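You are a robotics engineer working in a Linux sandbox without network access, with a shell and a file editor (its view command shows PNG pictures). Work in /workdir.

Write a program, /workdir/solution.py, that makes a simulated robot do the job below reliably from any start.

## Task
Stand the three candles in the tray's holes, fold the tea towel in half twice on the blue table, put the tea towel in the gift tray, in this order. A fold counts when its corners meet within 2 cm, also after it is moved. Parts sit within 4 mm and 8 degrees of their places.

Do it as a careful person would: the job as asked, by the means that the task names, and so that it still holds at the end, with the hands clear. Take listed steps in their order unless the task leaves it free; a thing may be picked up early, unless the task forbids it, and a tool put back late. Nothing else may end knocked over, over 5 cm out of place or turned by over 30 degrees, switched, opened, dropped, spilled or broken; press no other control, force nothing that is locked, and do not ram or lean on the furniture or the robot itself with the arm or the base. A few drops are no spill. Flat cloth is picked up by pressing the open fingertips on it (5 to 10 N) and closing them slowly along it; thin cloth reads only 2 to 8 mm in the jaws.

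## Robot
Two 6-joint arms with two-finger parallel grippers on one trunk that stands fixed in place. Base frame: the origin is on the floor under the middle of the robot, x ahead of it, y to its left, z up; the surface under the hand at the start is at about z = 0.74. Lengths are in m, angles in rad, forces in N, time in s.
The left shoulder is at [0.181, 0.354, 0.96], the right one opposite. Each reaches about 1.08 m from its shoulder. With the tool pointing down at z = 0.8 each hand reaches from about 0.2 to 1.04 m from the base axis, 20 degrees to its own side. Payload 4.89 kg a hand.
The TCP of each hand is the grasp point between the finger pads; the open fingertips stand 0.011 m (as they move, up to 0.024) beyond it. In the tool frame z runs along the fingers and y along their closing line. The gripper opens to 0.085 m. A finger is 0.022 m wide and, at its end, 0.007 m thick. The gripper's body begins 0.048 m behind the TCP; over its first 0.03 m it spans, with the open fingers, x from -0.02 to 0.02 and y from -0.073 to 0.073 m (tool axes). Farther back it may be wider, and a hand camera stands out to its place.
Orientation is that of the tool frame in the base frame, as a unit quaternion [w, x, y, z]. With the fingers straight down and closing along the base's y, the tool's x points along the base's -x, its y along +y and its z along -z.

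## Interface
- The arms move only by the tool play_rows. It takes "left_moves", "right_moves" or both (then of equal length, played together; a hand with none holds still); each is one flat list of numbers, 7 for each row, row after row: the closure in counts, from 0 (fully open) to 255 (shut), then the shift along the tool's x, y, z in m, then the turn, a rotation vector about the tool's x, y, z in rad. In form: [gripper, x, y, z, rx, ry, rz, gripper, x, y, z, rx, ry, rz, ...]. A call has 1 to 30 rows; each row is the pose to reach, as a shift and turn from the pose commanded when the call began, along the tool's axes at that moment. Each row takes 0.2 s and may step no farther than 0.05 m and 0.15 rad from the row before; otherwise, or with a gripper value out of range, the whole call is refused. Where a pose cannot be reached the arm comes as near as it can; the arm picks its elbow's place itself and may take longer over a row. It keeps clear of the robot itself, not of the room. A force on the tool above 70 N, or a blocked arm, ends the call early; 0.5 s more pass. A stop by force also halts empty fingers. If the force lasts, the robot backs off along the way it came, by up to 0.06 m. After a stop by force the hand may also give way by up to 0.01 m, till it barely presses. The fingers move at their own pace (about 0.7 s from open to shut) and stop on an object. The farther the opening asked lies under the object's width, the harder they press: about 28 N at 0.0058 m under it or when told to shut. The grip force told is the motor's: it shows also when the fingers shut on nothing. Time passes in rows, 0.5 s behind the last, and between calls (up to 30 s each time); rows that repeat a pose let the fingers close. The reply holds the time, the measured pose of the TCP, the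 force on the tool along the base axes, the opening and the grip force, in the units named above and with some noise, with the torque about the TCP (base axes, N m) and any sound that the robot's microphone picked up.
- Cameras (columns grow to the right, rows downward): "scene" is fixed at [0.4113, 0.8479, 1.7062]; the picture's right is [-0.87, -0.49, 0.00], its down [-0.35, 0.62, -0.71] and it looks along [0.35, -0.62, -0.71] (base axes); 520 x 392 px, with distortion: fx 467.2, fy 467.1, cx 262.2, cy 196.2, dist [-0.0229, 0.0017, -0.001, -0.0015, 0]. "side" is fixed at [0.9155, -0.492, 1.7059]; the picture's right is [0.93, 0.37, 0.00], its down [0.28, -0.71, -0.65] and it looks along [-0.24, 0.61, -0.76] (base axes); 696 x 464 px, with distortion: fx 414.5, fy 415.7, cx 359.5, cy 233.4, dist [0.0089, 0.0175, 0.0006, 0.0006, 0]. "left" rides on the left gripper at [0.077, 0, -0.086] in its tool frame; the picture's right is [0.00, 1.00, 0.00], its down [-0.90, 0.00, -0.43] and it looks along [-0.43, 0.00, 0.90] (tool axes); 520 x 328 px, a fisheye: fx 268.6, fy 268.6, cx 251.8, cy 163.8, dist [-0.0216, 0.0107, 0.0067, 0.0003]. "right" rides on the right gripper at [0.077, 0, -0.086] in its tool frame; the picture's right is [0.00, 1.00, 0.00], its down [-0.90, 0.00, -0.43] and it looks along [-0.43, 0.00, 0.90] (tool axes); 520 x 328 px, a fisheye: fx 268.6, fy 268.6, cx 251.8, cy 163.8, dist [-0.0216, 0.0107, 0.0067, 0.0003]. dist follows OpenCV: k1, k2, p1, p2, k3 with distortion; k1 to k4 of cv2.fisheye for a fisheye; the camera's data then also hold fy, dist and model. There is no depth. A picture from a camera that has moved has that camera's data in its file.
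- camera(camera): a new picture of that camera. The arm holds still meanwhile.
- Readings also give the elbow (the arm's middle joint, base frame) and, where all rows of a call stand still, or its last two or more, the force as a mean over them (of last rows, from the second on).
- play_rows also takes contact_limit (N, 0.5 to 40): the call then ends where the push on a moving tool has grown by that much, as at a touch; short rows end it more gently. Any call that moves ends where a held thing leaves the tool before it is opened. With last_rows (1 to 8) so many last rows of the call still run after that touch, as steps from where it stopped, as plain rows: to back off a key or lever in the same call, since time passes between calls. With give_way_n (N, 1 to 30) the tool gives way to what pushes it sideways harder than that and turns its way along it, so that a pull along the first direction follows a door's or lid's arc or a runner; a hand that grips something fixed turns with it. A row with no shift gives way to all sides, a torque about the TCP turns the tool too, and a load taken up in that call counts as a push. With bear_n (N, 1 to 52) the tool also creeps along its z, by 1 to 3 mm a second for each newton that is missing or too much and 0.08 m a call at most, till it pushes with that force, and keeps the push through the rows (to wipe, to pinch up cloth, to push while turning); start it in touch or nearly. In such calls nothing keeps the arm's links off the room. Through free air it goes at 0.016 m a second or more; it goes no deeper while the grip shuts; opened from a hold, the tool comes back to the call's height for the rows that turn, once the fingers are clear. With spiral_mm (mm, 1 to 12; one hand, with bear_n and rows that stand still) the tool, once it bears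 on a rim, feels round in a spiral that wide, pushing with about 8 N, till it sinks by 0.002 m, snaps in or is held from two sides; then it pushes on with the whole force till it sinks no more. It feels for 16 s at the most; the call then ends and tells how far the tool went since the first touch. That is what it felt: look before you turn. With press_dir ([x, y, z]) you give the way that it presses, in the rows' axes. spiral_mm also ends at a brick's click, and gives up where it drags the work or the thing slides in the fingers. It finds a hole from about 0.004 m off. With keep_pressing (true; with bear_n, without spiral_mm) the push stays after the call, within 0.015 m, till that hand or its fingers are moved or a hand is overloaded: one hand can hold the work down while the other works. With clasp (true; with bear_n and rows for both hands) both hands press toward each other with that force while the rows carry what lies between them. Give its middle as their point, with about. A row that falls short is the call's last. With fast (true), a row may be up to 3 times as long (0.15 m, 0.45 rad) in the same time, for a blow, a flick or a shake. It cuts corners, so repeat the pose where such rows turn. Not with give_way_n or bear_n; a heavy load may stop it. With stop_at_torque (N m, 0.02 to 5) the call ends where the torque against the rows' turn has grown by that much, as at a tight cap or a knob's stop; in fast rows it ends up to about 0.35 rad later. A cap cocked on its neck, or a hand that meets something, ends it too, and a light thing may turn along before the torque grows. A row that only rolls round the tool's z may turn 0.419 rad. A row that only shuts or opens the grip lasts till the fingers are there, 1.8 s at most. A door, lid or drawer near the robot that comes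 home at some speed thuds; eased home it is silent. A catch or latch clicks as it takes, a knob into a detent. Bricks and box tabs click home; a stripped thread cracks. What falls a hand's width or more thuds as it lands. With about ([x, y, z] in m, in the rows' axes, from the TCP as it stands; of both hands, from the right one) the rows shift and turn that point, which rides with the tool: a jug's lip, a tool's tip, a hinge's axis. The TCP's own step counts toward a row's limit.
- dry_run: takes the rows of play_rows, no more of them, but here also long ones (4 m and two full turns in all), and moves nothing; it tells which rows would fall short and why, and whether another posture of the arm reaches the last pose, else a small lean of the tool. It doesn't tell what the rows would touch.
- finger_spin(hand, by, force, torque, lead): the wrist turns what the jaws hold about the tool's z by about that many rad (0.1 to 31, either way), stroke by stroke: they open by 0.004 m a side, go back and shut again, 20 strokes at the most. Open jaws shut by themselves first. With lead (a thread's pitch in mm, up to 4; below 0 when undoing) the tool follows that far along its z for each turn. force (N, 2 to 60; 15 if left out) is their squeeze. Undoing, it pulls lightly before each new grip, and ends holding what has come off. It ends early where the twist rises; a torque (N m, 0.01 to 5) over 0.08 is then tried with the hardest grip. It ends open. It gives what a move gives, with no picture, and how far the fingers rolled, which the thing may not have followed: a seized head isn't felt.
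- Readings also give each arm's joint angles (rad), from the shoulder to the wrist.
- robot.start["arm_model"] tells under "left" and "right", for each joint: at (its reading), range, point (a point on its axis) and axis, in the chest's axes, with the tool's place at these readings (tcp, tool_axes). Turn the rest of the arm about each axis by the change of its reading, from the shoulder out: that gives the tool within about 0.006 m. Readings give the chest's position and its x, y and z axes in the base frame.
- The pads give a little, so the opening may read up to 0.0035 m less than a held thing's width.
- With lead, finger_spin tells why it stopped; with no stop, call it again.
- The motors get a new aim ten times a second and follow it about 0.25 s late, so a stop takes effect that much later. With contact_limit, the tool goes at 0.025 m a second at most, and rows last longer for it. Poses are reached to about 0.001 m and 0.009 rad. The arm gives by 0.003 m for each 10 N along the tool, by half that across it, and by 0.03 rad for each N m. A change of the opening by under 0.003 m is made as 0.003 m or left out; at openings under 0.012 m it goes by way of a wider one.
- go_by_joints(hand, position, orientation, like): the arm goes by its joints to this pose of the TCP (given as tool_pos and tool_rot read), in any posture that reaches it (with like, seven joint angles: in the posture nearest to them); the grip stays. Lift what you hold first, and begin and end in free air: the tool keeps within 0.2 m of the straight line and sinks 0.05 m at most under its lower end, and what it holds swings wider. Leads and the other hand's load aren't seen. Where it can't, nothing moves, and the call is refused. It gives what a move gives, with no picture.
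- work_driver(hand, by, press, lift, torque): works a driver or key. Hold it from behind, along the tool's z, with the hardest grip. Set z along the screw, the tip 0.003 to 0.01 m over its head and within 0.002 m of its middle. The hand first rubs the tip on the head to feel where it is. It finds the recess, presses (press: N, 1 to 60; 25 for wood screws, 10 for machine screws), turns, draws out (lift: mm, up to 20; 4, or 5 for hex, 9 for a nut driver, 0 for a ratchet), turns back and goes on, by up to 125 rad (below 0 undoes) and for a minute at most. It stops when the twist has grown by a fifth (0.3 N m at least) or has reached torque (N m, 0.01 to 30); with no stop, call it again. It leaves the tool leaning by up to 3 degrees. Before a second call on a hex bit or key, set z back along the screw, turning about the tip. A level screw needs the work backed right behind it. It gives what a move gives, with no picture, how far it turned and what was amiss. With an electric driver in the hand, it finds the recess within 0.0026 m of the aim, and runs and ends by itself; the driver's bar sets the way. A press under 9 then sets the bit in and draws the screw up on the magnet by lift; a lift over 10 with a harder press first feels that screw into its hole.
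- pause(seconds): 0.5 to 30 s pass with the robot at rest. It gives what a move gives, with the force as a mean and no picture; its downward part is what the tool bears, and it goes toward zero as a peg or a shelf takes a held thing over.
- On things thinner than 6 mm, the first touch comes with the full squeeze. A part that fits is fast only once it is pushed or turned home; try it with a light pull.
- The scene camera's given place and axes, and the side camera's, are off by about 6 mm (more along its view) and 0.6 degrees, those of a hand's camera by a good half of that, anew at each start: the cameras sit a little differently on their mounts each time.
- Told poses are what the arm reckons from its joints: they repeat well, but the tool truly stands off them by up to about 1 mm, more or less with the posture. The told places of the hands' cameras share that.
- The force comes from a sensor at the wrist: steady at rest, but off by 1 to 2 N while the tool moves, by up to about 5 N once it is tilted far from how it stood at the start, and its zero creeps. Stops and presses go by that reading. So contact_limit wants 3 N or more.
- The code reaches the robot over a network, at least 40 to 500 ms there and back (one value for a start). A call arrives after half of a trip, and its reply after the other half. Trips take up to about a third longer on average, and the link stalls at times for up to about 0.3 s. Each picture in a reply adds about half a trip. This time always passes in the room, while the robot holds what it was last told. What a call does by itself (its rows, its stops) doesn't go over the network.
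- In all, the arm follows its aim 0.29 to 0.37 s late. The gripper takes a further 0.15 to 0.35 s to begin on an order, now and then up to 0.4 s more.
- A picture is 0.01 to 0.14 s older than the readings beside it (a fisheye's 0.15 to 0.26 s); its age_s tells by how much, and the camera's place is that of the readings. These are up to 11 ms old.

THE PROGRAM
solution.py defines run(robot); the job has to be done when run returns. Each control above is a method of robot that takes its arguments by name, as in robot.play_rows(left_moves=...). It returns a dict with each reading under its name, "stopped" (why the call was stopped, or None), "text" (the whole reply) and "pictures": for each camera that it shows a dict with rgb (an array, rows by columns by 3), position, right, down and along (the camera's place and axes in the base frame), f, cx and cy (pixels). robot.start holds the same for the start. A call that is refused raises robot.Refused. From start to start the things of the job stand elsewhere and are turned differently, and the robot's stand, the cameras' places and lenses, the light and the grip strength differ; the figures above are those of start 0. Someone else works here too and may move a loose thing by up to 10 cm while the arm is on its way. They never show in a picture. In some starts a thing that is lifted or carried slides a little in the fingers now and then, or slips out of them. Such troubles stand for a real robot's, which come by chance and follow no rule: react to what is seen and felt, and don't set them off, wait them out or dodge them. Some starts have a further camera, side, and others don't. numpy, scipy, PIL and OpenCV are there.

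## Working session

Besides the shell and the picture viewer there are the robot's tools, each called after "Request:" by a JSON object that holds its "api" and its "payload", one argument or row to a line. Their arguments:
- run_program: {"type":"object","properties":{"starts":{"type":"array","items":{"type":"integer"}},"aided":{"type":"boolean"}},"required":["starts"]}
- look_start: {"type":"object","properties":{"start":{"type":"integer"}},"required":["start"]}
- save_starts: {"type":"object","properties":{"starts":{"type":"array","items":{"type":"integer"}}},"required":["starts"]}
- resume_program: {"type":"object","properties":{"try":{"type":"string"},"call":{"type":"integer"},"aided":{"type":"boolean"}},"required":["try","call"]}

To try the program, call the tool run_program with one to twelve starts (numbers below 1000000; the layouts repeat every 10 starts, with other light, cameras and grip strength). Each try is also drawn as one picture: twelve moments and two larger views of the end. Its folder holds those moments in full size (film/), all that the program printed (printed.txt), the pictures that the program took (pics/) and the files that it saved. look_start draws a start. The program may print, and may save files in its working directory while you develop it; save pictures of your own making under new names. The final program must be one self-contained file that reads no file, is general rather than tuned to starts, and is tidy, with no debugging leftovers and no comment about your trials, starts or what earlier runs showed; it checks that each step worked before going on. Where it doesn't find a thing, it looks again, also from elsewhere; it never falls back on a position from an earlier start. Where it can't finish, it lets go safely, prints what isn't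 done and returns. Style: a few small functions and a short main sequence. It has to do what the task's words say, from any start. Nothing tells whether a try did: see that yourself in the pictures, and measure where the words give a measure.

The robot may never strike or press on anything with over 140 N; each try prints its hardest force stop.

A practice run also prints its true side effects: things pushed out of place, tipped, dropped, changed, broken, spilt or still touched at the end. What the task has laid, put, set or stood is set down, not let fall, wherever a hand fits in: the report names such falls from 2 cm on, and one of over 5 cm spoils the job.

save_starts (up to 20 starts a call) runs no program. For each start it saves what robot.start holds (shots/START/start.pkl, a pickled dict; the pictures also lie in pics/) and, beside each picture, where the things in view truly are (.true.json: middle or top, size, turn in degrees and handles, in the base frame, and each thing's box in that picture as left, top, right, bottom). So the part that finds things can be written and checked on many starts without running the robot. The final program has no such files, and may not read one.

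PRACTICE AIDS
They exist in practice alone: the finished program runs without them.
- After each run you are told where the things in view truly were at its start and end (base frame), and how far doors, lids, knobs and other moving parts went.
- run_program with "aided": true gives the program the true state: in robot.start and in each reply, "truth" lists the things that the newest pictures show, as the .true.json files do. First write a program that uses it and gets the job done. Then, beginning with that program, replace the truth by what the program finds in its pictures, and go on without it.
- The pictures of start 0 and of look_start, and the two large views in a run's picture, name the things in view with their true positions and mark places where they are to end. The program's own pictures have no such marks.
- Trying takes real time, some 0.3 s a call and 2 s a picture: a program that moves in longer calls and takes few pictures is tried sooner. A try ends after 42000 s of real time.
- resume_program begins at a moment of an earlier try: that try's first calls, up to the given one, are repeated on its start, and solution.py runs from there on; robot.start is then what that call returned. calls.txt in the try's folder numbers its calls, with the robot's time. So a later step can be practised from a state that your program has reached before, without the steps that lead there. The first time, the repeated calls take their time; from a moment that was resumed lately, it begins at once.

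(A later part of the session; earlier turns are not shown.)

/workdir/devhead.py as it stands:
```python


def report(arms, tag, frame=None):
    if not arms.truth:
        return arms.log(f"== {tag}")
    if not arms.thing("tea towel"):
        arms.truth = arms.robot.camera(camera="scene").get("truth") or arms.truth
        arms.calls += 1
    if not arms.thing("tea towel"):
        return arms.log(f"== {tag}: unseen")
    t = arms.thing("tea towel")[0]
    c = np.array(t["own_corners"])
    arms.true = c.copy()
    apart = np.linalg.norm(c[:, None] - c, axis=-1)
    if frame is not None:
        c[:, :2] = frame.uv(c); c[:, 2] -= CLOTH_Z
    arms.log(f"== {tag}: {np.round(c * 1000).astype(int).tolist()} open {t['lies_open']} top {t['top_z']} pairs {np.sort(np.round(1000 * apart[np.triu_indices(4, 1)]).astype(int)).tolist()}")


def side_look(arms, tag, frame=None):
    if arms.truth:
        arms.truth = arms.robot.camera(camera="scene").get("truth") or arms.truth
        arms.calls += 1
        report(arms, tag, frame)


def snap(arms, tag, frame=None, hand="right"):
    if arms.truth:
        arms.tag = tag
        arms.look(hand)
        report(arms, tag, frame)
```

View /workdir/pics/m.png

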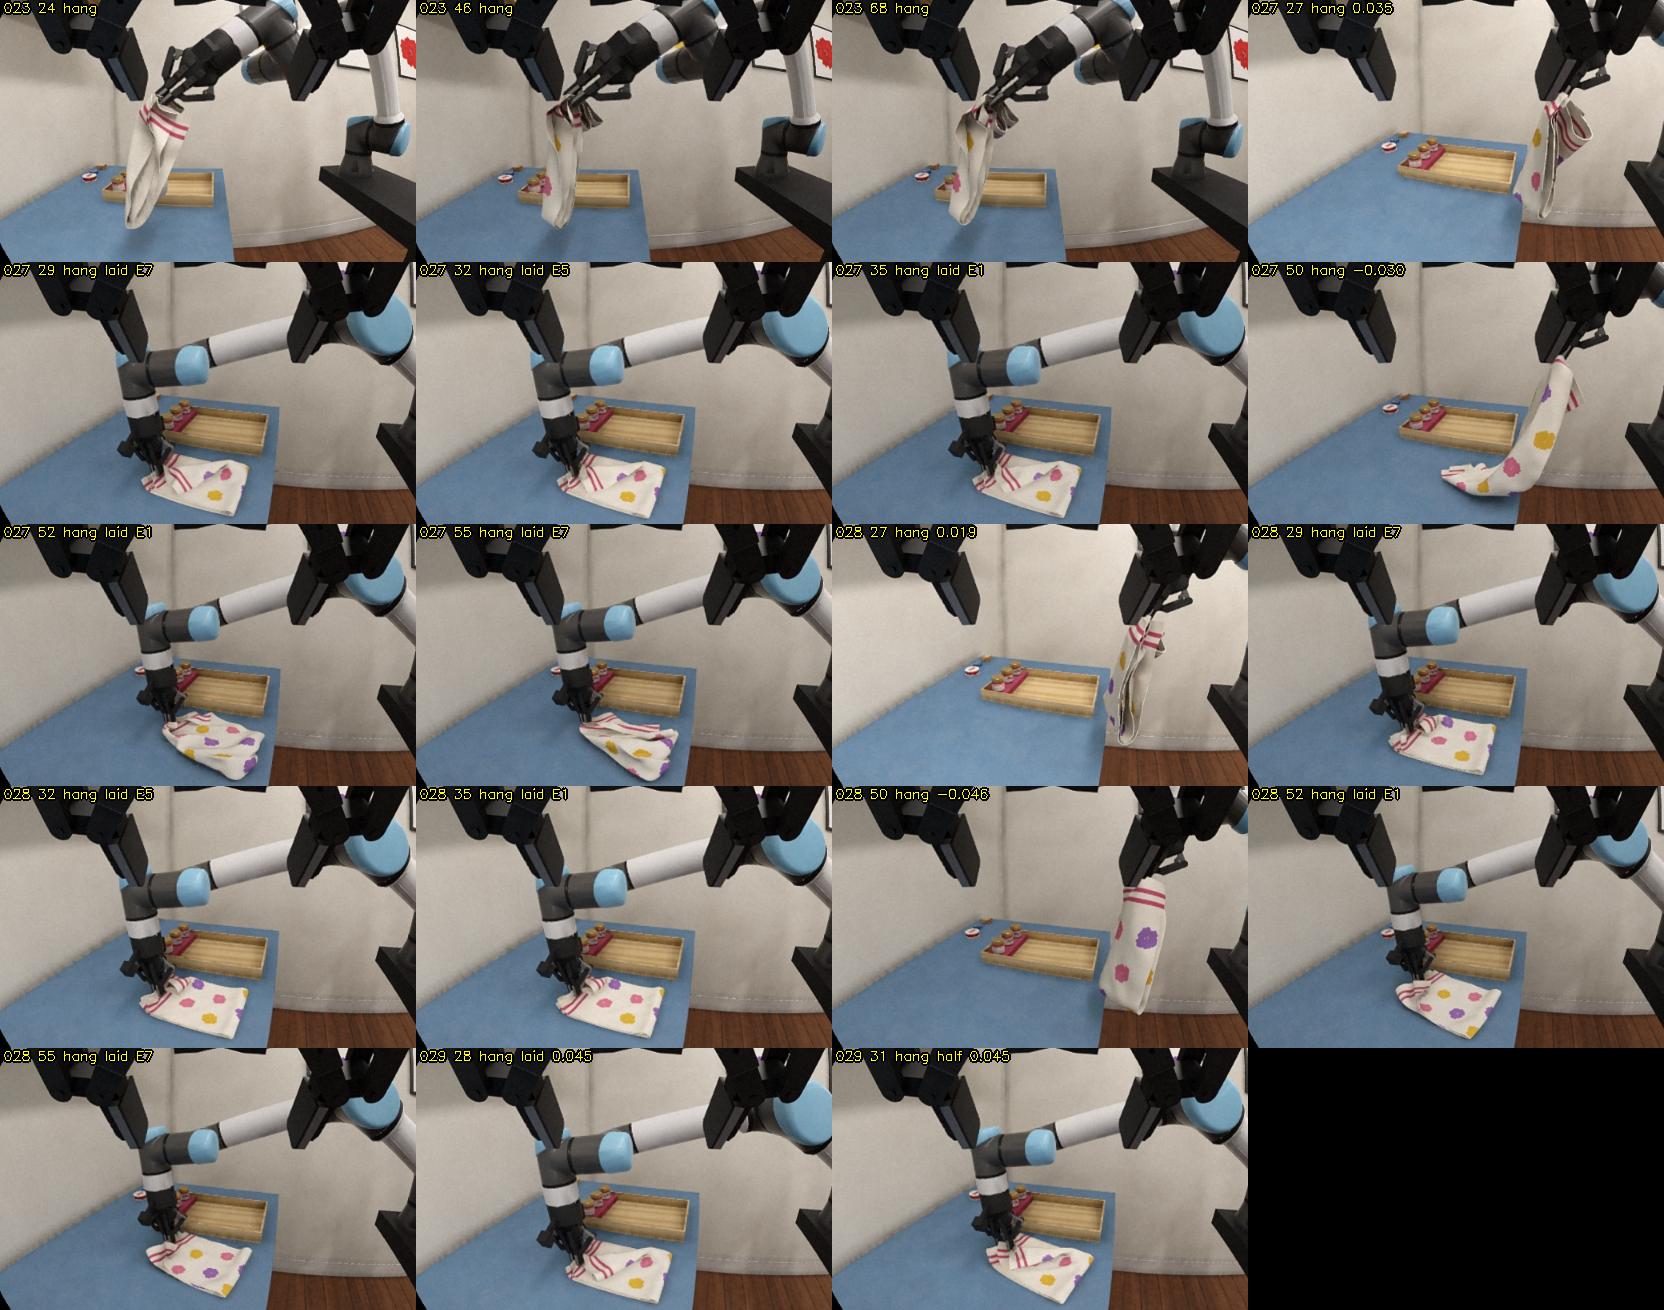

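```bash
cd /workdir/sim; cat sim.py; cat run.sh s6.py s7.py a.txt b.txt; python3 -c "import mujoco; print(mujoco.__version__)"
```

```text
"""My own rough model of the towel and two free-flying grippers, behind the robot's interface (dev only)."""
import mujoco, numpy as np, time, sys, os, pickle, cv2, copy
from scipy.spatial.transform import Rotation
from scipy import ndimage, spatial
L,W=0.494,0.354
import warnings; warnings.simplefilter("ignore")
def _warn(m):
    if "unstable" in m: print(m,flush=True); os._exit(1)
mujoco.set_mju_user_warning(_warn)
HANDS=('left','right')
PAR=dict(nx=19,ny=14,dt=.002,young=1e4,mu_c=.4,mu_t=.7,mu_p=1.1,mass=.05,it=40,damp=2e-4,patch=4,solver='CG',cone='elliptic',imp=3,rad=.001)
LENS={k:v for k,v in pickle.load(open('/workdir/shots/0/start.pkl','rb'))['pictures']['left'].items() if k!='rgb'}
class Refused(Exception): pass
def build(p,table,tray):
    nx,ny=p['nx'],p['ny']; X,Y=np.meshgrid(np.linspace(-L/2,L/2,nx),np.linspace(-W/2,W/2,ny),indexing='ij'); rest=np.c_[X.ravel(),Y.ravel(),0*X.ravel()]
    idx=np.arange(nx*ny).reshape(nx,ny)
    def tris(i,j):
        a,b,c,d=idx[i,j],idx[i+1,j],idx[i+1,j+1],idx[i,j+1]
        return [(a,b,c),(a,c,d)] if (i+j)%2==0 or p.get('uni') else [(a,b,d),(b,c,d)]
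    T=[t for i in range(nx-1) for j in range(ny-1) for t in tris(i,j)]
    mv=p['mass']/nx/ny; sol='solref="0.004 1" solimp="0.98 0.999 0.001"'
    bodies=''.join(f'<body name="v{k}" pos="{x} {y} 0"><inertial pos="0 0 0" mass="{mv}" diaginertia="1e-9 1e-9 1e-9"/>'+''.join(f'<joint type="slide" axis="{a}" damping="{p["damp"]}"/>' for a in('1 0 0','0 1 0','0 0 1'))+f'<geom size="{p["rad"]}" contype="2" conaffinity="0" friction="0.01" {sol}/></body>' for k,(x,y,z) in enumerate(rest))
    def flex(name,ts,inner):
        vs=sorted({v for t in ts for v in t}); at={v:k for k,v in enumerate(vs)}
        return f'<flex name="{name}" dim="2" radius="{p["rad"]}" body="{" ".join(f"v{v}" for v in vs)}" vertex="{"0 0 0 "*len(vs)}" element="{" ".join(str(at[v]) for t in ts for v in t)}">{inner}</flex>'
    fl=flex('c',T,f'<contact contype="0" conaffinity="0" selfcollide="none" internal="false"/><elasticity young="{p["young"]}" poisson="0" thickness="1e-3" elastic2d="bend"/>')
    s=p['patch']
    for i0 in range(0,nx-1,s):
        for j0 in range(0,ny-1,s):
            fl+=flex(f'p{i0}_{j0}',[t for i in range(i0,min(i0+s,nx-1)) for j in range(j0,min(j0+s,ny-1)) for t in tris(i,j)],f'<contact contype="1" conaffinity="1" selfcollide="auto" internal="false" friction="{p["mu_c"]}" {sol}/>')
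    def box(f,u,v,z,su,sv,sz,edge=False):
        x,y=f.at(u,v); s=f'<geom type="box" pos="{x} {y} {z}" size="{sv} {su} {sz}" euler="0 0 {f.yaw}" contype="0" conaffinity="6" friction="{p["mu_t"]}" {sol}/>'
        return s
    def cap(f,a,b,z,r):
        return f'<geom type="capsule" size="{r}" fromto="{" ".join(map(str,[*f.at(*a),z-r,*f.at(*b),z-r]))}" contype="0" conaffinity="1" friction="{p["mu_t"]}" {sol}/>'
    world=box(table,0,.34,.72,.64,.34,.02)+box(table,0,.006,.72,.64,.006,.02).replace(chr(34)+"6"+chr(34),chr(34)+"1"+chr(34))
    world+=box(tray,0,-.144,.7425,.118,.19,.0025)+box(tray,0,0,.7525,.115,.043,.0125)
    for u in(-.115,.115): world+=box(tray,u,-.144,.76,.003,.19,.02)+cap(tray,(u,-.334),(u,.046),.78,.003)
    for v in(-.331,.043): world+=box(tray,0,v,.76,.118,.003,.02)+cap(tray,(-.118,v),(.118,v),.78,.003)
    hands=acts=eqs=''
    for h in HANDS:
        hands+=f'<body name="{h}" gravcomp="1"><inertial pos="0 0 0" mass="1" diaginertia=".005 .005 .005"/>'+''.join(f'<joint name="{h}{k}" type="{t}" axis="{a}" damping="{dm}"/>' for k,(t,a,dm) in enumerate([('slide','1 0 0',160),('slide','0 1 0',160),('slide','0 0 1',120),('hinge','0 0 1',.8),('hinge','1 0 0',.8),('hinge','0 1 0',.8)]))
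        acts+=''.join(f'<position joint="{h}{k}" kp="{kp}"/>' for k,kp in enumerate([6666,6666,3333,33,33,33]))
        for s in(1,-1):
            hands+=f'<body name="{h}f{s}" gravcomp="1"><inertial pos="0 0 0" mass=".2" diaginertia="1e-4 1e-4 1e-4"/><joint name="{h}y{s}" type="slide" axis="0 {s} 0" damping="60" range="0 .044" solreflimit="0.004 1"/><joint name="{h}z{s}" type="slide" axis="0 0 1" damping="10"/><geom type="box" size=".011 .0035 .02" pos="0 {s*.0035} .0045" contype="4" conaffinity="1" friction="{p["mu_p"]}" {sol}/><geom type="box" size=".011 .0035 .02" pos="0 {s*.0035} .0045" contype="0" conaffinity="0"/></body>'
            acts+=f'<position joint="{h}y{s}" kp="9000" forcerange="-28 28"/>'
            eqs+=f'<joint joint1="{h}z{s}" joint2="{h}y{s}" polycoef="0 0 -6.8 0 0" {sol}/>'
        eqs+=f'<joint joint1="{h}y1" joint2="{h}y-1" {sol}/>'; hands+='</body>'
    xml=f'''<mujoco><compiler angle="radian" autolimits="true"/><option timestep="{p['dt']}" integrator="{p.get('integ','Euler')}" solver="{p['solver']}" iterations="{p['it']}" tolerance="1e-10" jacobian="sparse" cone="{p['cone']}" impratio="{p['imp']}"><flag island="disable" eulerdamp="disable"/></option><size memory="200M"/>
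<worldbody>{world}{bodies}{hands}</worldbody><deformable>{fl}</deformable><equality><flex flex="c" {sol}/>{eqs}</equality><actuator>{acts}</actuator></mujoco>'''
    return mujoco.MjModel.from_xml_string(xml),rest,np.array(T)
def texture(nu,nv):
    x,y=np.meshgrid(np.linspace(-L/2,L/2,nu),np.linspace(-W/2,W/2,nv),indexing='ij'); c=np.zeros((nu,nv,3))+(228,228,220)
    rng=np.random.default_rng(1)
    for i,a in enumerate(np.linspace(-.15,.15,5)):
        for j,b in enumerate(np.linspace(-.115,.115,4)):
            c[np.hypot(x-a-rng.uniform(-.01,.01),y-b-rng.uniform(-.008,.008))<.018]=[(220,120,150),(150,95,190),(215,175,50)][(i+j)%3]
    for s in(.021,.038): c[np.abs(L/2-np.abs(x)-s)<.0035]=(200,80,110)
    return c
TEX=texture(620,444)
class Sim:
    Refused=Refused
    def __init__(s,table,tray,**par):
        s.p={**PAR,**par}; s.table,s.tray=table,tray; s.m,s.rest,s.T=build(s.p,table,tray); s.d=mujoco.MjData(s.m); s.n=len(s.rest)
        s.q={h:3*s.n+10*k for k,h in enumerate(HANDS)}; s.a={h:8*k for k,h in enumerate(HANDS)}
        s.P={};s.R={};s.w={};s.film=[];s.every=None
        for h,y in zip(HANDS,(.5,-.4)): s.put(h,np.array([.55,y,1.04]),np.diag([-1.,1,-1]),.085)
    def eul(s,h,R):
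        e=Rotation.from_matrix(R).as_euler('ZXY'); q=s.d.qpos[s.q[h]+3:s.q[h]+6]; return q+(e-q+np.pi)%(2*np.pi)-np.pi
    def put(s,h,P,R,w):
        q=s.q[h]; s.d.qpos[q:q+10]=[*P,*s.eul(h,R),w/2,-1.7*w*w,w/2,-1.7*w*w]; s.d.ctrl[s.a[h]:s.a[h]+8]=[*s.d.qpos[q:q+6],w/2,w/2]; s.P[h],s.R[h],s.w[h]=P,R,w
    def set_cloth(s,X):
        s.d.qpos[:3*s.n]=(X-s.rest).ravel(); s.d.qvel[:]=0; mujoco.mj_forward(s.m,s.d)
    @property
    def X(s): return s.d.qpos[:3*s.n].reshape(-1,3)+s.rest
    @property
    def G(s): return s.X.reshape(s.p['nx'],s.p['ny'],3)
    def corners(s): G=s.G; return np.array([G[0,0],G[-1,0],G[-1,-1],G[0,-1]])
    def save(s): return pickle.loads(pickle.dumps((s.d.qpos,s.d.qvel,s.d.ctrl,s.d.qacc_warmstart,s.P,s.R,s.w)))
    def load(s,st):
        s.d.qpos[:],s.d.qvel[:],s.d.ctrl[:],s.d.qacc_warmstart[:],s.P,s.R,s.w=copy.deepcopy(st); mujoco.mj_forward(s.m,s.d)
    def F(s,h):
        q=s.q[h]; return -s.d.actuator_force[s.a[h]:s.a[h]+3]+s.d.qvel[q:q+3]*[160,160,120]
    def frame(s,h):
        q=s.d.qpos[s.q[h]:s.q[h]+6]; return q[:3].copy(),Rotation.from_euler('ZXY',q[3:]).as_matrix()
    def width(s,h): return 2*s.d.qpos[s.q[h]+6]
    def truth(s):
        return [dict(name='tea towel',own_corners=s.corners().tolist(),lies_open=0,top_z=round(s.X[:,2].max(),3),centre=s.X.mean(0).tolist())]
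    def read(s,stopped=None):
        r=dict(clock=s.d.time,stopped=stopped,text='ok',truth=s.truth())
        for h in HANDS:
            P,R=s.frame(h); x,y,z,w=Rotation.from_matrix(R).as_quat()
            r.update({h+'_tool_pos':P.tolist(),h+'_tool_rot':[w,x,y,z],h+'_grip_width':max(s.width(h)-.0035*(s.w[h]<s.width(h)-.001),0),h+'_grip_force':28*(s.w[h]<.001),h+'_wrist_force':s.F(h).tolist()})
        return r
    @property
    def start(s): return {**s.read(),'pictures':{}}
    def tick(s,aims,grips):
        for h,(P,R) in aims.items():
            c=s.d.ctrl[s.a[h]:s.a[h]+6]; c+=.15*(np.r_[P,s.eul(h,R)]-c)
        for h,w in grips.items():
            c=s.d.ctrl[s.a[h]+6:s.a[h]+8]; c+=np.clip((w if w>.0005 else -.006)/2-c,-.0012,.0012)
        mujoco.mj_step(s.m,s.d,round(.02/s.p['dt']))
        if s.every and round(s.d.time/.02)%round(s.every/.02)==0: s.film.append(s.d.qpos.copy())
    def play_rows(s,left_moves=None,right_moves=None,contact_limit=None,fast=False,bear_n=None):
        rows={h:np.reshape(m,(-1,7)) for h,m in (('left',left_moves),('right',right_moves)) if m is not None}
        for r in rows.values():
            assert 1<=len(r)<=30 and r[:,0].min()>=0 and r[:,0].max()<=255
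            assert np.linalg.norm(np.diff(np.vstack([[0,0,0],r[:,1:4]]),axis=0),axis=1).max()<=0.0501*(3 if fast else 1)
        P0,R0=dict(s.P),dict(s.R); stopped=None; F0={h:s.F(h) for h in rows}; Fm=dict(F0); last={h:np.zeros(6) for h in rows}; creep=dict.fromkeys(rows,0); queue=[dict(s.w)]*10
        def aims(x):
            for h in rows: s.P[h]=P0[h]+R0[h]@(x[h][:3]+[0,0,creep[h]]); s.R[h]=R0[h]@Rotation.from_rotvec(x[h][3:]).as_matrix()
            return {h:(s.P[h],s.R[h]) for h in HANDS}
        for i in range(len(r)):
            step={h:rows[h][i,1:]-last[h] for h in rows}; n=10; far=max(np.linalg.norm(v[:3]) for v in step.values())
            if contact_limit: n=max(10,int(far/.025/.02))
            w={h:.085*(1-rows[h][i,0]/255) for h in rows}
            if far<1e-5: n=max(n,int(max(abs(w[h]-s.w[h]) for h in rows)/.0024))
            shutting=any(w[h]<s.w[h]-1e-4 for h in rows); s.w.update(w)
            for k in range(n):
                queue.append(dict(s.w)); s.tick(aims({h:last[h]+step[h]*(k+1)/n for h in rows}),queue.pop(0))
                for h in rows:
                    Fm[h]=.7*Fm[h]+.3*s.F(h)
                    if contact_limit and far>0 and -(Fm[h]-F0[h])@(R0[h]@step[h][:3])/(np.linalg.norm(step[h][:3])+1e-12)>contact_limit: stopped='touch'
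                    if np.linalg.norm(Fm[h])>70: stopped='force'
                    if bear_n: creep[h]+=min(.002*.02*(bear_n+Fm[h]@R0[h][:,2]),0 if shutting else 1)
                if stopped: break
            if stopped:
                for h in rows:
                    c=s.d.ctrl[s.a[h]:s.a[h]+6]; s.P[h]=c[:3].copy(); s.R[h]=Rotation.from_euler('ZXY',c[3:]).as_matrix()
                break
            last={h:rows[h][i,1:] for h in rows}
        for k in range(38): queue.append(dict(s.w)); s.tick({h:(s.P[h],s.R[h]) for h in HANDS},queue.pop(0))
        if stopped=='touch':
            for h in rows: s.P[h]=s.frame(h)[0]
            for k in range(10): s.tick({h:(s.P[h],s.R[h]) for h in HANDS},s.w)
        return s.read(stopped)
    def pause(s,seconds):
        for k in range(int(seconds/.02)): s.tick({h:(s.P[h],s.R[h]) for h in HANDS},s.w)
        return s.read()
    def dense(s,G=None):
        G=s.G if G is None else G; nx,ny=G.shape[:2]; a,b=np.meshgrid(np.linspace(0,ny-1,444,dtype='f'),np.linspace(0,nx-1,620,dtype='f'))
        i,j=np.minimum(b.astype(int),nx-2),np.minimum(a.astype(int),ny-2); u,v=(b-i)[...,None],(a-j)[...,None]
        A,B,C,D=G[i,j],G[i+1,j],G[i+1,j+1],G[i,j+1]; even=((i+j)%2==0)[...,None]|bool(s.p.get('uni'))
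        P=np.where(even,np.where(u>v,A+u*(B-A)+v*(C-B),A+v*(D-A)+u*(C-D)),np.where(u+v<1,A+u*(B-A)+v*(D-A),C+(1-u)*(D-C)+(1-v)*(B-C)))
        N=np.cross(np.gradient(P,axis=0),np.gradient(P,axis=1)); N/=np.linalg.norm(N,axis=-1,keepdims=True)+1e-15
        return P.reshape(-1,3),(TEX*(.72+.28*np.abs(N@[.3,.2,.93]))[...,None]).reshape(-1,3)
    def ground(s,xy):
        u,v=np.moveaxis(s.table.uv(xy),-1,0); a,b=np.moveaxis(s.tray.uv(xy),-1,0); im=np.zeros(xy.shape[:-1]+(3,))+(120,95,85)
        im[(np.abs(u)<.64)&(v>0)&(v<.68)]=(85,125,165); im[(np.abs(a)<.118)&(b<.046)&(b>-.334)]=(200,175,100); im[(np.abs(a)<.113)&(np.abs(b)<.043)]=(150,40,80)
        return im
    def camera(s,camera):
        if camera not in HANDS: return dict(truth=s.truth(),pictures={})
        P,R=s.frame(camera); A=np.array([[0,1,0],[-.9028,0,-.43],[-.43,0,.9028]])@R.T; pos=P+R@[.077,0,-.086]; Ln=LENS
        y,x=np.indices((328,520)); x=(x+.5-Ln['cx'])/Ln['f']; y=(y+.5-Ln['cy'])/Ln['f']; th=np.hypot(x,y)+1e-9
        ray=np.stack([np.sin(th)*x/th,np.sin(th)*y/th,np.cos(th)],-1)@A; t=(0.74-pos[2])/np.minimum(ray[...,2],-1e-3); rgb=s.ground(pos[:2]+t[...,None]*ray[...,:2])
        pts,col=s.dense(); c=(pts-pos)@A.T; r=np.hypot(c[:,0],c[:,1])+1e-9; k=Ln['f']*np.arctan2(r,c[:,2])/r
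        splat(rgb,Ln['cx']-.5+k*c[:,0],Ln['cy']-.5+k*c[:,1],np.linalg.norm(c,axis=1),col)
        rgb=cv2.GaussianBlur(rgb,(0,0),.6).astype(np.uint8)
        return dict(truth=s.truth(),pictures={camera:{**Ln,'dist':[0,0,0,0],'fy':Ln['f'],'rgb':rgb,'position':pos,'right':A[0],'down':A[1],'along':A[2]}})
    def shot(s,middle,yaw,elev,size=(.36,.3),step=.001,qpos=None):
        """An orthographic debugging view."""
        q=s.d.qpos if qpos is None else qpos
        al=np.array([np.cos(yaw)*np.cos(elev),np.sin(yaw)*np.cos(elev),-np.sin(elev)]); ri=np.array([np.sin(yaw),-np.cos(yaw),0]); dn=np.cross(al,ri); middle=np.r_[middle,.74][:3]
        y,x=np.indices((int(size[1]/step),int(size[0]/step))); x0,y0=x.mean(),y.mean(); o=middle+step*((x-x0)[...,None]*ri+(y-y0)[...,None]*dn)
        im=s.ground((o+((o[...,2]-.74)/max(-al[2],1e-3))[...,None]*al)[...,:2])
        pts,col=s.dense((q[:3*s.n].reshape(-1,3)+s.rest).reshape(s.p['nx'],s.p['ny'],3)); pts,col=[pts],[col]
        for h in HANDS:
            a=q[s.q[h]:s.q[h]+10]; R=Rotation.from_euler('ZXY',a[3:6]).as_matrix(); g=np.mgrid[-.011:.011:23j,0:.007:8j,-.0155:.0245:41j].reshape(3,-1).T
            for sg in(1,-1): pts.append(a[:3]+((g+[0,a[6],a[7]])*[1,sg,1])@R.T); col.append(g*0+40)
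        c=np.vstack(pts)-middle; splat(im,x0+c@ri/step,y0+c@dn/step,c@al,np.vstack(col))
        return np.ascontiguousarray(im.astype(np.uint8))
def splat(im,x,y,z,col):
    x,y=np.round(x).astype(int),np.round(y).astype(int); ok=np.flatnonzero((x>=0)&(y>=0)&(x<im.shape[1])&(y<im.shape[0])); o=ok[np.argsort(-z[ok])]; im[y[o],x[o]]=col[o]
def program(run='017_start106',files=(),**par):
    """My program's functions, a simulated robot, its Arms and the scene of a saved run."""
    S={}
    for f in [f'src/{n}.py' for n in 'core view scene candles towelsee towel fold'.split()]+['devhead.py',*files]:
        exec(compile(''.join('\n' if 'views.pkl' in l or 'pickle.dump' in l else l for l in open('/workdir/'+f)),f,'exec'),S)
    p=pickle.load(open(f'/workdir/runs/{run}/scene.pkl','rb'))
    def fr(v):
        f=S['Frame'](v['origin'],v['deep']); f.__dict__.update(v); return f
    sc=S['Scene'](fr(p['table']),fr(p['tray'])); sc.clutter=p['back']; sc.fixtures=spatial.KDTree(np.vstack([p['back'],(9,9)]))
    robot=Sim(sc.table,sc.tray,**par)
    def log(self,msg='',*hands):
        if getattr(robot,'verbose',1): print(f"[{robot.d.time:.1f}] {msg}",*(f"{h[0]}:{np.round(self.pose(h),3)} w={self.width(h):.4f} F={np.round(self.force(h),1)}" for h in hands),flush=True)
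    S['Arms'].log=log
    def arms():
        a=S['Arms'](robot); a.rest={h:S['rest_pose'](h,S['bearing'](h,sc.table.at(S['SIDE'][h]*sc.table.length/2,0))) for h in HANDS}; a.mount={h:np.zeros(3) for h in HANDS}; return a
    return S,robot,arms,sc
def grid(ims,cols,out='/workdir/pics/m.png'):
    h=max(i.shape[0] for i in ims)+2; w=max(i.shape[1] for i in ims)+2; M=np.zeros((h*((len(ims)+cols-1)//cols),w*cols,3),np.uint8)
    for k,i in enumerate(ims): M[h*(k//cols):h*(k//cols)+i.shape[0],w*(k%cols):w*(k%cols)+i.shape[1]]=i
    cv2.imwrite(out,M[...,::-1])
def label(im,t):
    cv2.putText(im,str(t),(3,12),0,0.45,(0,0,0),3); cv2.putText(im,str(t),(3,12),0,0.45,(255,255,0),1); return im
def flat(robot,frame):
    r=robot.rest; return np.c_[frame.at(r[:,0],r[:,1]+W/2),np.full(len(r),.741)]
#!/bin/bash
python3 "$@" 2>&1 | grep --line-buffered -v -E "^$|WARNING: flex|Element name" | cut -c1-230
from sim import *
import sys
run=sys.argv[1]
S,r,mk,sc=program(run,nx=17,ny=13,it=40,mu_t=float(sys.argv[2]),mu_c=.8,young=float(sys.argv[3])); globals().update({k:v for k,v in S.items() if k[0]!='_'})
f=Frame(sc.table.at(.15,.06),towards(sc.table.yaw+.1)); r.set_cloth(flat(r,f)); arms=mk(); r.every=1.0; t=time.time()
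S['sight_holes']=lambda a,b:None
def tele(arms,edge,goal,spots):
    X=r.X.copy(); X[:,:2]=goal.at(*edge.uv(X).T); X[:,2]=np.maximum(X[:,2],.741); r.set_cloth(X); r.pause(.3)
S["slide"]=tele
mid=sc.table.at(.1,.1); yaw=sc.table.yaw
def film(name):
    ims=[label(r.shot(np.r_[mid,.85],yaw+1.2,.35,(.8,.7),.003,q),k) for k,q in enumerate(r.film)]; grid(ims,8,f'/workdir/pics/{name}.png'); r.film.clear()
tail=fold_lengthwise(arms,sc,f); film('f1_'+run); strip=see_strip(arms,sc,tail); print(time.time()-t)
pickle.dump((r.save(),),open(f'/tmp/strip_{run}.pkl','wb')); r.film.clear()
tail,side=fold_across(arms,sc,strip); film('f2_'+run); c=see_packet(arms,sc,tail,.12); report(arms,'packet',tail); print(packet_misfit(c),c.dev,time.time()-t); r.film.clear()
hold=take_packet(arms,sc,near_edge(c,tail,PACKET_WIDTH),side); lay_in_tray(arms,hold.on(sc.tray)); side_look(arms,'tray',sc.tray); mid=sc.tray.at(0,-.2); film('f3_'+run)
from sim import *
import sys
run=sys.argv[1]
S,r,mk,sc=program(run,nx=17,ny=13,it=40,mu_t=.5,mu_c=.8,young=float(sys.argv[2]),damp=float(sys.argv[3])); globals().update({k:v for k,v in S.items() if k[0]!='_'})
for v in (.06,-.023):
  f=Frame(sc.table.at(.15,v),towards(sc.table.yaw)); r.set_cloth(flat(r,f))
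  for k in range(4):
    r.pause(1); print(np.round(1000*f.uv(r.corners())).astype(int).tolist(),np.round(1000*(r.corners()[:,2]-.74)),round(r.X[:,2].max(),3),np.abs(r.d.qvel).max().round(4))
[3.5] == over [([0.6, 4.9], np.float64(0.35)), ([-0.5, 5.0], np.float64(0.35))] span 0.495 brink 0.0: [[-247, -19, -9], [247, -19, -9], [247, 334, 0], [-247, 334, 0]] open 0 top 0.741 pairs [353, 353, 493, 494, 607, 607]
[4.7] == over [([2.3, -7.8], np.float64(0.39)), ([-0.5, -4.1], np.float64(0.36))] span 0.497 brink 0.0: [[-246, -24, -9], [247, -24, -9], [247, 329, 0], [-246, 329, 0]] open 0 top 0.741 pairs [353, 353, 493, 494, 607, 607]
[8.8] nipped 0.018 l:[ 0.551  0.221  0.758 -1.563 -0.     0.9  ] w=0.0000 F=[ 0.  0. -0.] r:[ 0.555 -0.233  0.758  1.578 -0.    -0.9  ] w=0.0000 F=[ 0. -0. -0.]
[11.9] == hang: [[-22, -235, -59], [239, -81, 322], [455, -6, 58], [14, 31, 9]] open 0 top 1.063 pairs [277, 349, 401, 445, 487, 542]
[16.5] == tail [([2.4, -29.4], np.float64(0.0)), ([3.6, -23.5], np.float64(0.0))] span 0.000: [[295, 660, -35081], [205, 522, -35546], [81, 211, -35430], [205, 336, -34970]] open 0 top -34.229 pairs [354, 354, 493, 493, 605, 607]
[19.7] == hang: [[266, 658, -70958], [162, 578, -71434], [99, 237, -71363], [209, 315, -70888]] open 0 top -70.147 pairs [354, 354, 493, 493, 607, 607]
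[24.3] == tail [([2.4, -29.4], np.float64(0.0)), ([3.6, -23.5], np.float64(0.0))] span 0.000: [[267, 657, -121545], [160, 581, -122020], [103, 238, -121953], [209, 314, -121477]] open 0 top -120.736 pairs [354, 354, 493, 493, 607, 607]
[26.0] placed l:[ 0.604  0.222  0.772 -1.571 -0.     0.9  ] w=0.0000 F=[-0. -0. -0.] r:[ 0.604 -0.232  0.772  1.571  0.    -0.9  ] w=0.0000 F=[-0. -0. -0.]
Traceback (most recent call last):
  File "/workdir/sim/s6.py", line 13, in <module>
    tail=fold_lengthwise(arms,sc,f); film('f1_'+run); strip=see_strip(arms,sc,tail); print(time.time()-t)
                                                            ~~~~~~~~~^^^^^^^^^^^^^^
  File "src/fold.py", line 201, in see_strip
    targets = {hand: at_height(tail.at(0.17 * SIDE[hand], 0.09), TABLE_Z) for hand in HANDS}
                               ^^^^^^^
AttributeError: 'NoneType' object has no attribute 'at'
[4.5] == over [([1.5, -2.8], np.float64(0.39)), ([-1.5, -2.8], np.float64(0.39))] span 0.497 brink 0.0: [[-247, -22, -7], [247, -22, -7], [247, 331, 0], [-247, 331, 0]] open 0 top 0.741 pairs [353, 353, 493, 493, 607, 607]
[8.6] nipped 0.020 l:[ 0.715 -0.06   0.758 -2.28   0.076  0.889] w=0.0000 F=[-0.1  0.1  0.1] r:[ 0.394 -0.381  0.758  0.8   -0.014 -0.897] w=0.0000 F=[-0.1  0.1 -0.1]
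[11.1] SHORT 0.016 ok l:[ 0.657 -0.022  1.102 -2.393 -0.052  0.409] w=0.0194 F=[-4.   3.3  5.9]
[11.6] == hang: [[43, 12, -91], [119, 31, -79], [231, 4, -169], [105, -138, -219]] open 0 top 0.79 pairs [80, 146, 196, 204, 207, 219]
Nan, Inf or huge value in QACC at DOF 0. The simulation is unstable. Time = 13.2560.
3.10.0
```

```bash
cd /workdir; grep -H -E '== (slid|held)' runs/036_start16[56]/log.txt runs/039_start1{80,86,89,91}/log.txt | cut -c1-150; for r in 031 032 033 034 037 038; do d=$(ls -d runs/${r}_*); head -1 $d/log.txt; head -3 $d/calls.txt | cut -c1-200; done; cat mkscenes.py; cat scenes.py | cut -c1-300 | head -20; sed -n 160,176p runs/039_start189/calls.txt | cut -c1-160
```

```text
runs/036_start165/log.txt:#171 [4262s clk 377.1] == slid: [[87, -23, -5], [87, -24, -1], [87, -16, 4], [79, -21, -6]] open 0.25 top 0.774 pairs [4, 8,
runs/036_start165/log.txt:#180 [4560s clk 402.9] == held: [[84, -77, 35], [85, -74, 33], [86, -75, 29], [66, -104, 36]] open 0.25 top 0.786 pairs [4, 
runs/036_start166/log.txt:#153 [3068s clk 316.7] == slid: [[-82, -23, -4], [-79, -15, -10], [-90, -14, -10], [-87, -17, 3]] open 0.26 top 0.757 pairs 
runs/036_start166/log.txt:#162 [3493s clk 342.6] == held: [[-79, -78, 41], [-78, -93, 41], [-85, -107, 42], [-84, -73, 29]] open 0.24 top 0.784 pairs 
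runs/039_start180/log.txt:#196 [3556s clk 439.2] == slid: [[86, -25, -10], [79, -10, 15], [82, -19, 11], [82, -25, 11]] open 0.26 top 0.76 pairs [6, 1
runs/039_start180/log.txt:#205 [3862s clk 464.2] == held: [[82, -82, 47], [71, -66, 19], [76, -65, 29], [74, -65, 31]] open 0.24 top 0.788 pairs [3, 1
runs/039_start186/log.txt:#213 [3706s clk 443.1] == slid: [[-85, -18, 4], [-86, -20, -6], [-88, -19, -9], [-84, -9, 5]] open 0.27 top 0.759 pairs [4, 
runs/039_start186/log.txt:#222 [4055s clk 470.0] == held: [[-79, -67, 32], [-82, -71, 37], [-84, -73, 36], [-79, -72, 24]] open 0.24 top 0.784 pairs [
runs/039_start186/log.txt:#358 [6828s clk 796.6] == slid: [[-83, -10, 11], [-70, -25, -6], [-86, -25, -6], [-88, -18, 4]] open 0.27 top 0.769 pairs [1
runs/039_start186/log.txt:#367 [7009s clk 821.8] == held: [[-79, -69, 24], [-63, -80, 40], [-81, -69, 40], [-84, -72, 31]] open 0.24 top 0.789 pairs [
runs/039_start189/log.txt:#161 [2517s clk 327.4] == slid: [[91, -19, -7], [89, -3, 4], [89, -10, 2], [83, -24, 4]] open 0.26 top 0.762 pairs [7, 13, 1
runs/039_start189/log.txt:#170 [2909s clk 358.7] == held: [[87, -83, 38], [87, -75, 19], [87, -79, 24], [77, -71, 32]] open 0.24 top 0.785 pairs [6, 1
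runs/039_start189/log.txt:#322 [6408s clk 744.7] == slid: [[88, -15, 6], [87, -24, 0], [91, -19, -7], [78, 0, 18]] open 0.27 top 0.759 pairs [9, 11, 1
runs/039_start189/log.txt:#331 [6636s clk 770.9] == held: [[83, -68, 27], [78, -68, 31], [85, -78, 36], [71, -71, 10]] open 0.24 top 0.785 pairs [6, 1
runs/039_start191/log.txt:#159 [2460s clk 336.1] == slid: [[-83, -18, 5], [-90, -3, 0], [-85, -24, -7], [-86, -19, 4]] open 0.26 top 0.769 pairs [3, 1
runs/039_start191/log.txt:#168 [2786s clk 364.5] == held: [[-79, -70, 28], [-26, -144, 16], [-82, -77, 42], [-78, -70, 33]] open 0.24 top 0.783 pairs 
#0 [0s clk 162.5] resumed 030_start127:76
1 2.3 s play_rows
2 2.4 s camera
3 2.8 s camera
#0 [0s clk 162.5] resumed 030_start127:76
1 2.3 s play_rows
2 2.4 s camera
3 2.8 s camera
#0 [0s clk 162.5] resumed 030_start127:76
1 2.3 s play_rows
2 2.4 s camera
3 2.8 s camera
#0 [0s clk 162.5] resumed 030_start127:76
1 2.3 s play_rows
2 2.4 s camera
3 2.8 s camera
1 2.3 s play_rows
2 2.4 s camera
3 2.8 s camera
#6 [25s clk 170.2] == over [([0, -2], 0.95), ([0, -4], 0.93)] span 0.494: [[229, 262, 6], [-214, 194, 0], [-247, 2, 2], [245, 1, 0]] open 0.8 top 0.763 pairs [195, 261, 449, 492, 499, 542]
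1 2.3 s play_rows
2 2.4 s camera
3 2.8 s camera
# usage: mkscenes.py run:call ...   -> scenes.py
import pickle,sys,re,numpy as np,os
out={}
for a in sys.argv[1:]:
    d,call=a.split(':')
    p=pickle.load(open(f'runs/{d}/scene.pkl','rb'))
    clk=[float(l.split()[1]) for l in open(f'runs/{d}/calls.txt') if l.split()[0]==call][0]
    e=pickle.load(open(f'runs/{d}/edge.pkl','rb')) if os.path.exists(f'runs/{d}/edge.pkl') else None
    L=lambda v:[round(float(x),5) for x in v]
    out[a]=dict(table=[L(p['table']['origin']),L(p['table']['deep']),float(p['table']['length']),float(p['table']['depth'])],tray=[L(p['tray']['origin']),L(p['tray']['deep'])],back=[L(np.round(b,3)) for b in p['back'][::3]],clock=clk+0.7,right=[0,0,0],edge=e and [L(e['origin']),L(e['deep'])])
open('scenes.py','w').write('SCENES = '+repr(out)+'\n')
SCENES = {'030_start127:76': {'table': [[0.635, -0.0775], [1.0, -0.0], 1.3050000667572021, 0.7000000476837158], 'tray': [[1.008, -0.417], [1.0, -0.0]], 'back': [[1.205, -0.495], [1.205, -0.48], [1.21, -0.495], [1.21, -0.48], [1.21, 0.36], [1.215, -0.505], [1.215, -0.49], [1.215, -0.475], [1.215, 0.3
160 327.4 s play_rows
161 327.4 s camera
162 332.9 s play_rows
163 333.0 s camera
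164 337.3 s play_rows
165 339.2 s play_rows
166 347.3 s play_rows
167 350.5 s play_rows
168 357.2 s play_rows
169 358.7 s play_rows
170 358.8 s camera
171 360.2 s play_rows
172 361.9 s play_rows
173 365.5 s play_rows
174 365.6 s camera
175 367.2 s play_rows
176 367.3 s camerahead: cannot open 'runs/037_start127/log.txt' for reading: No such file or directory
```

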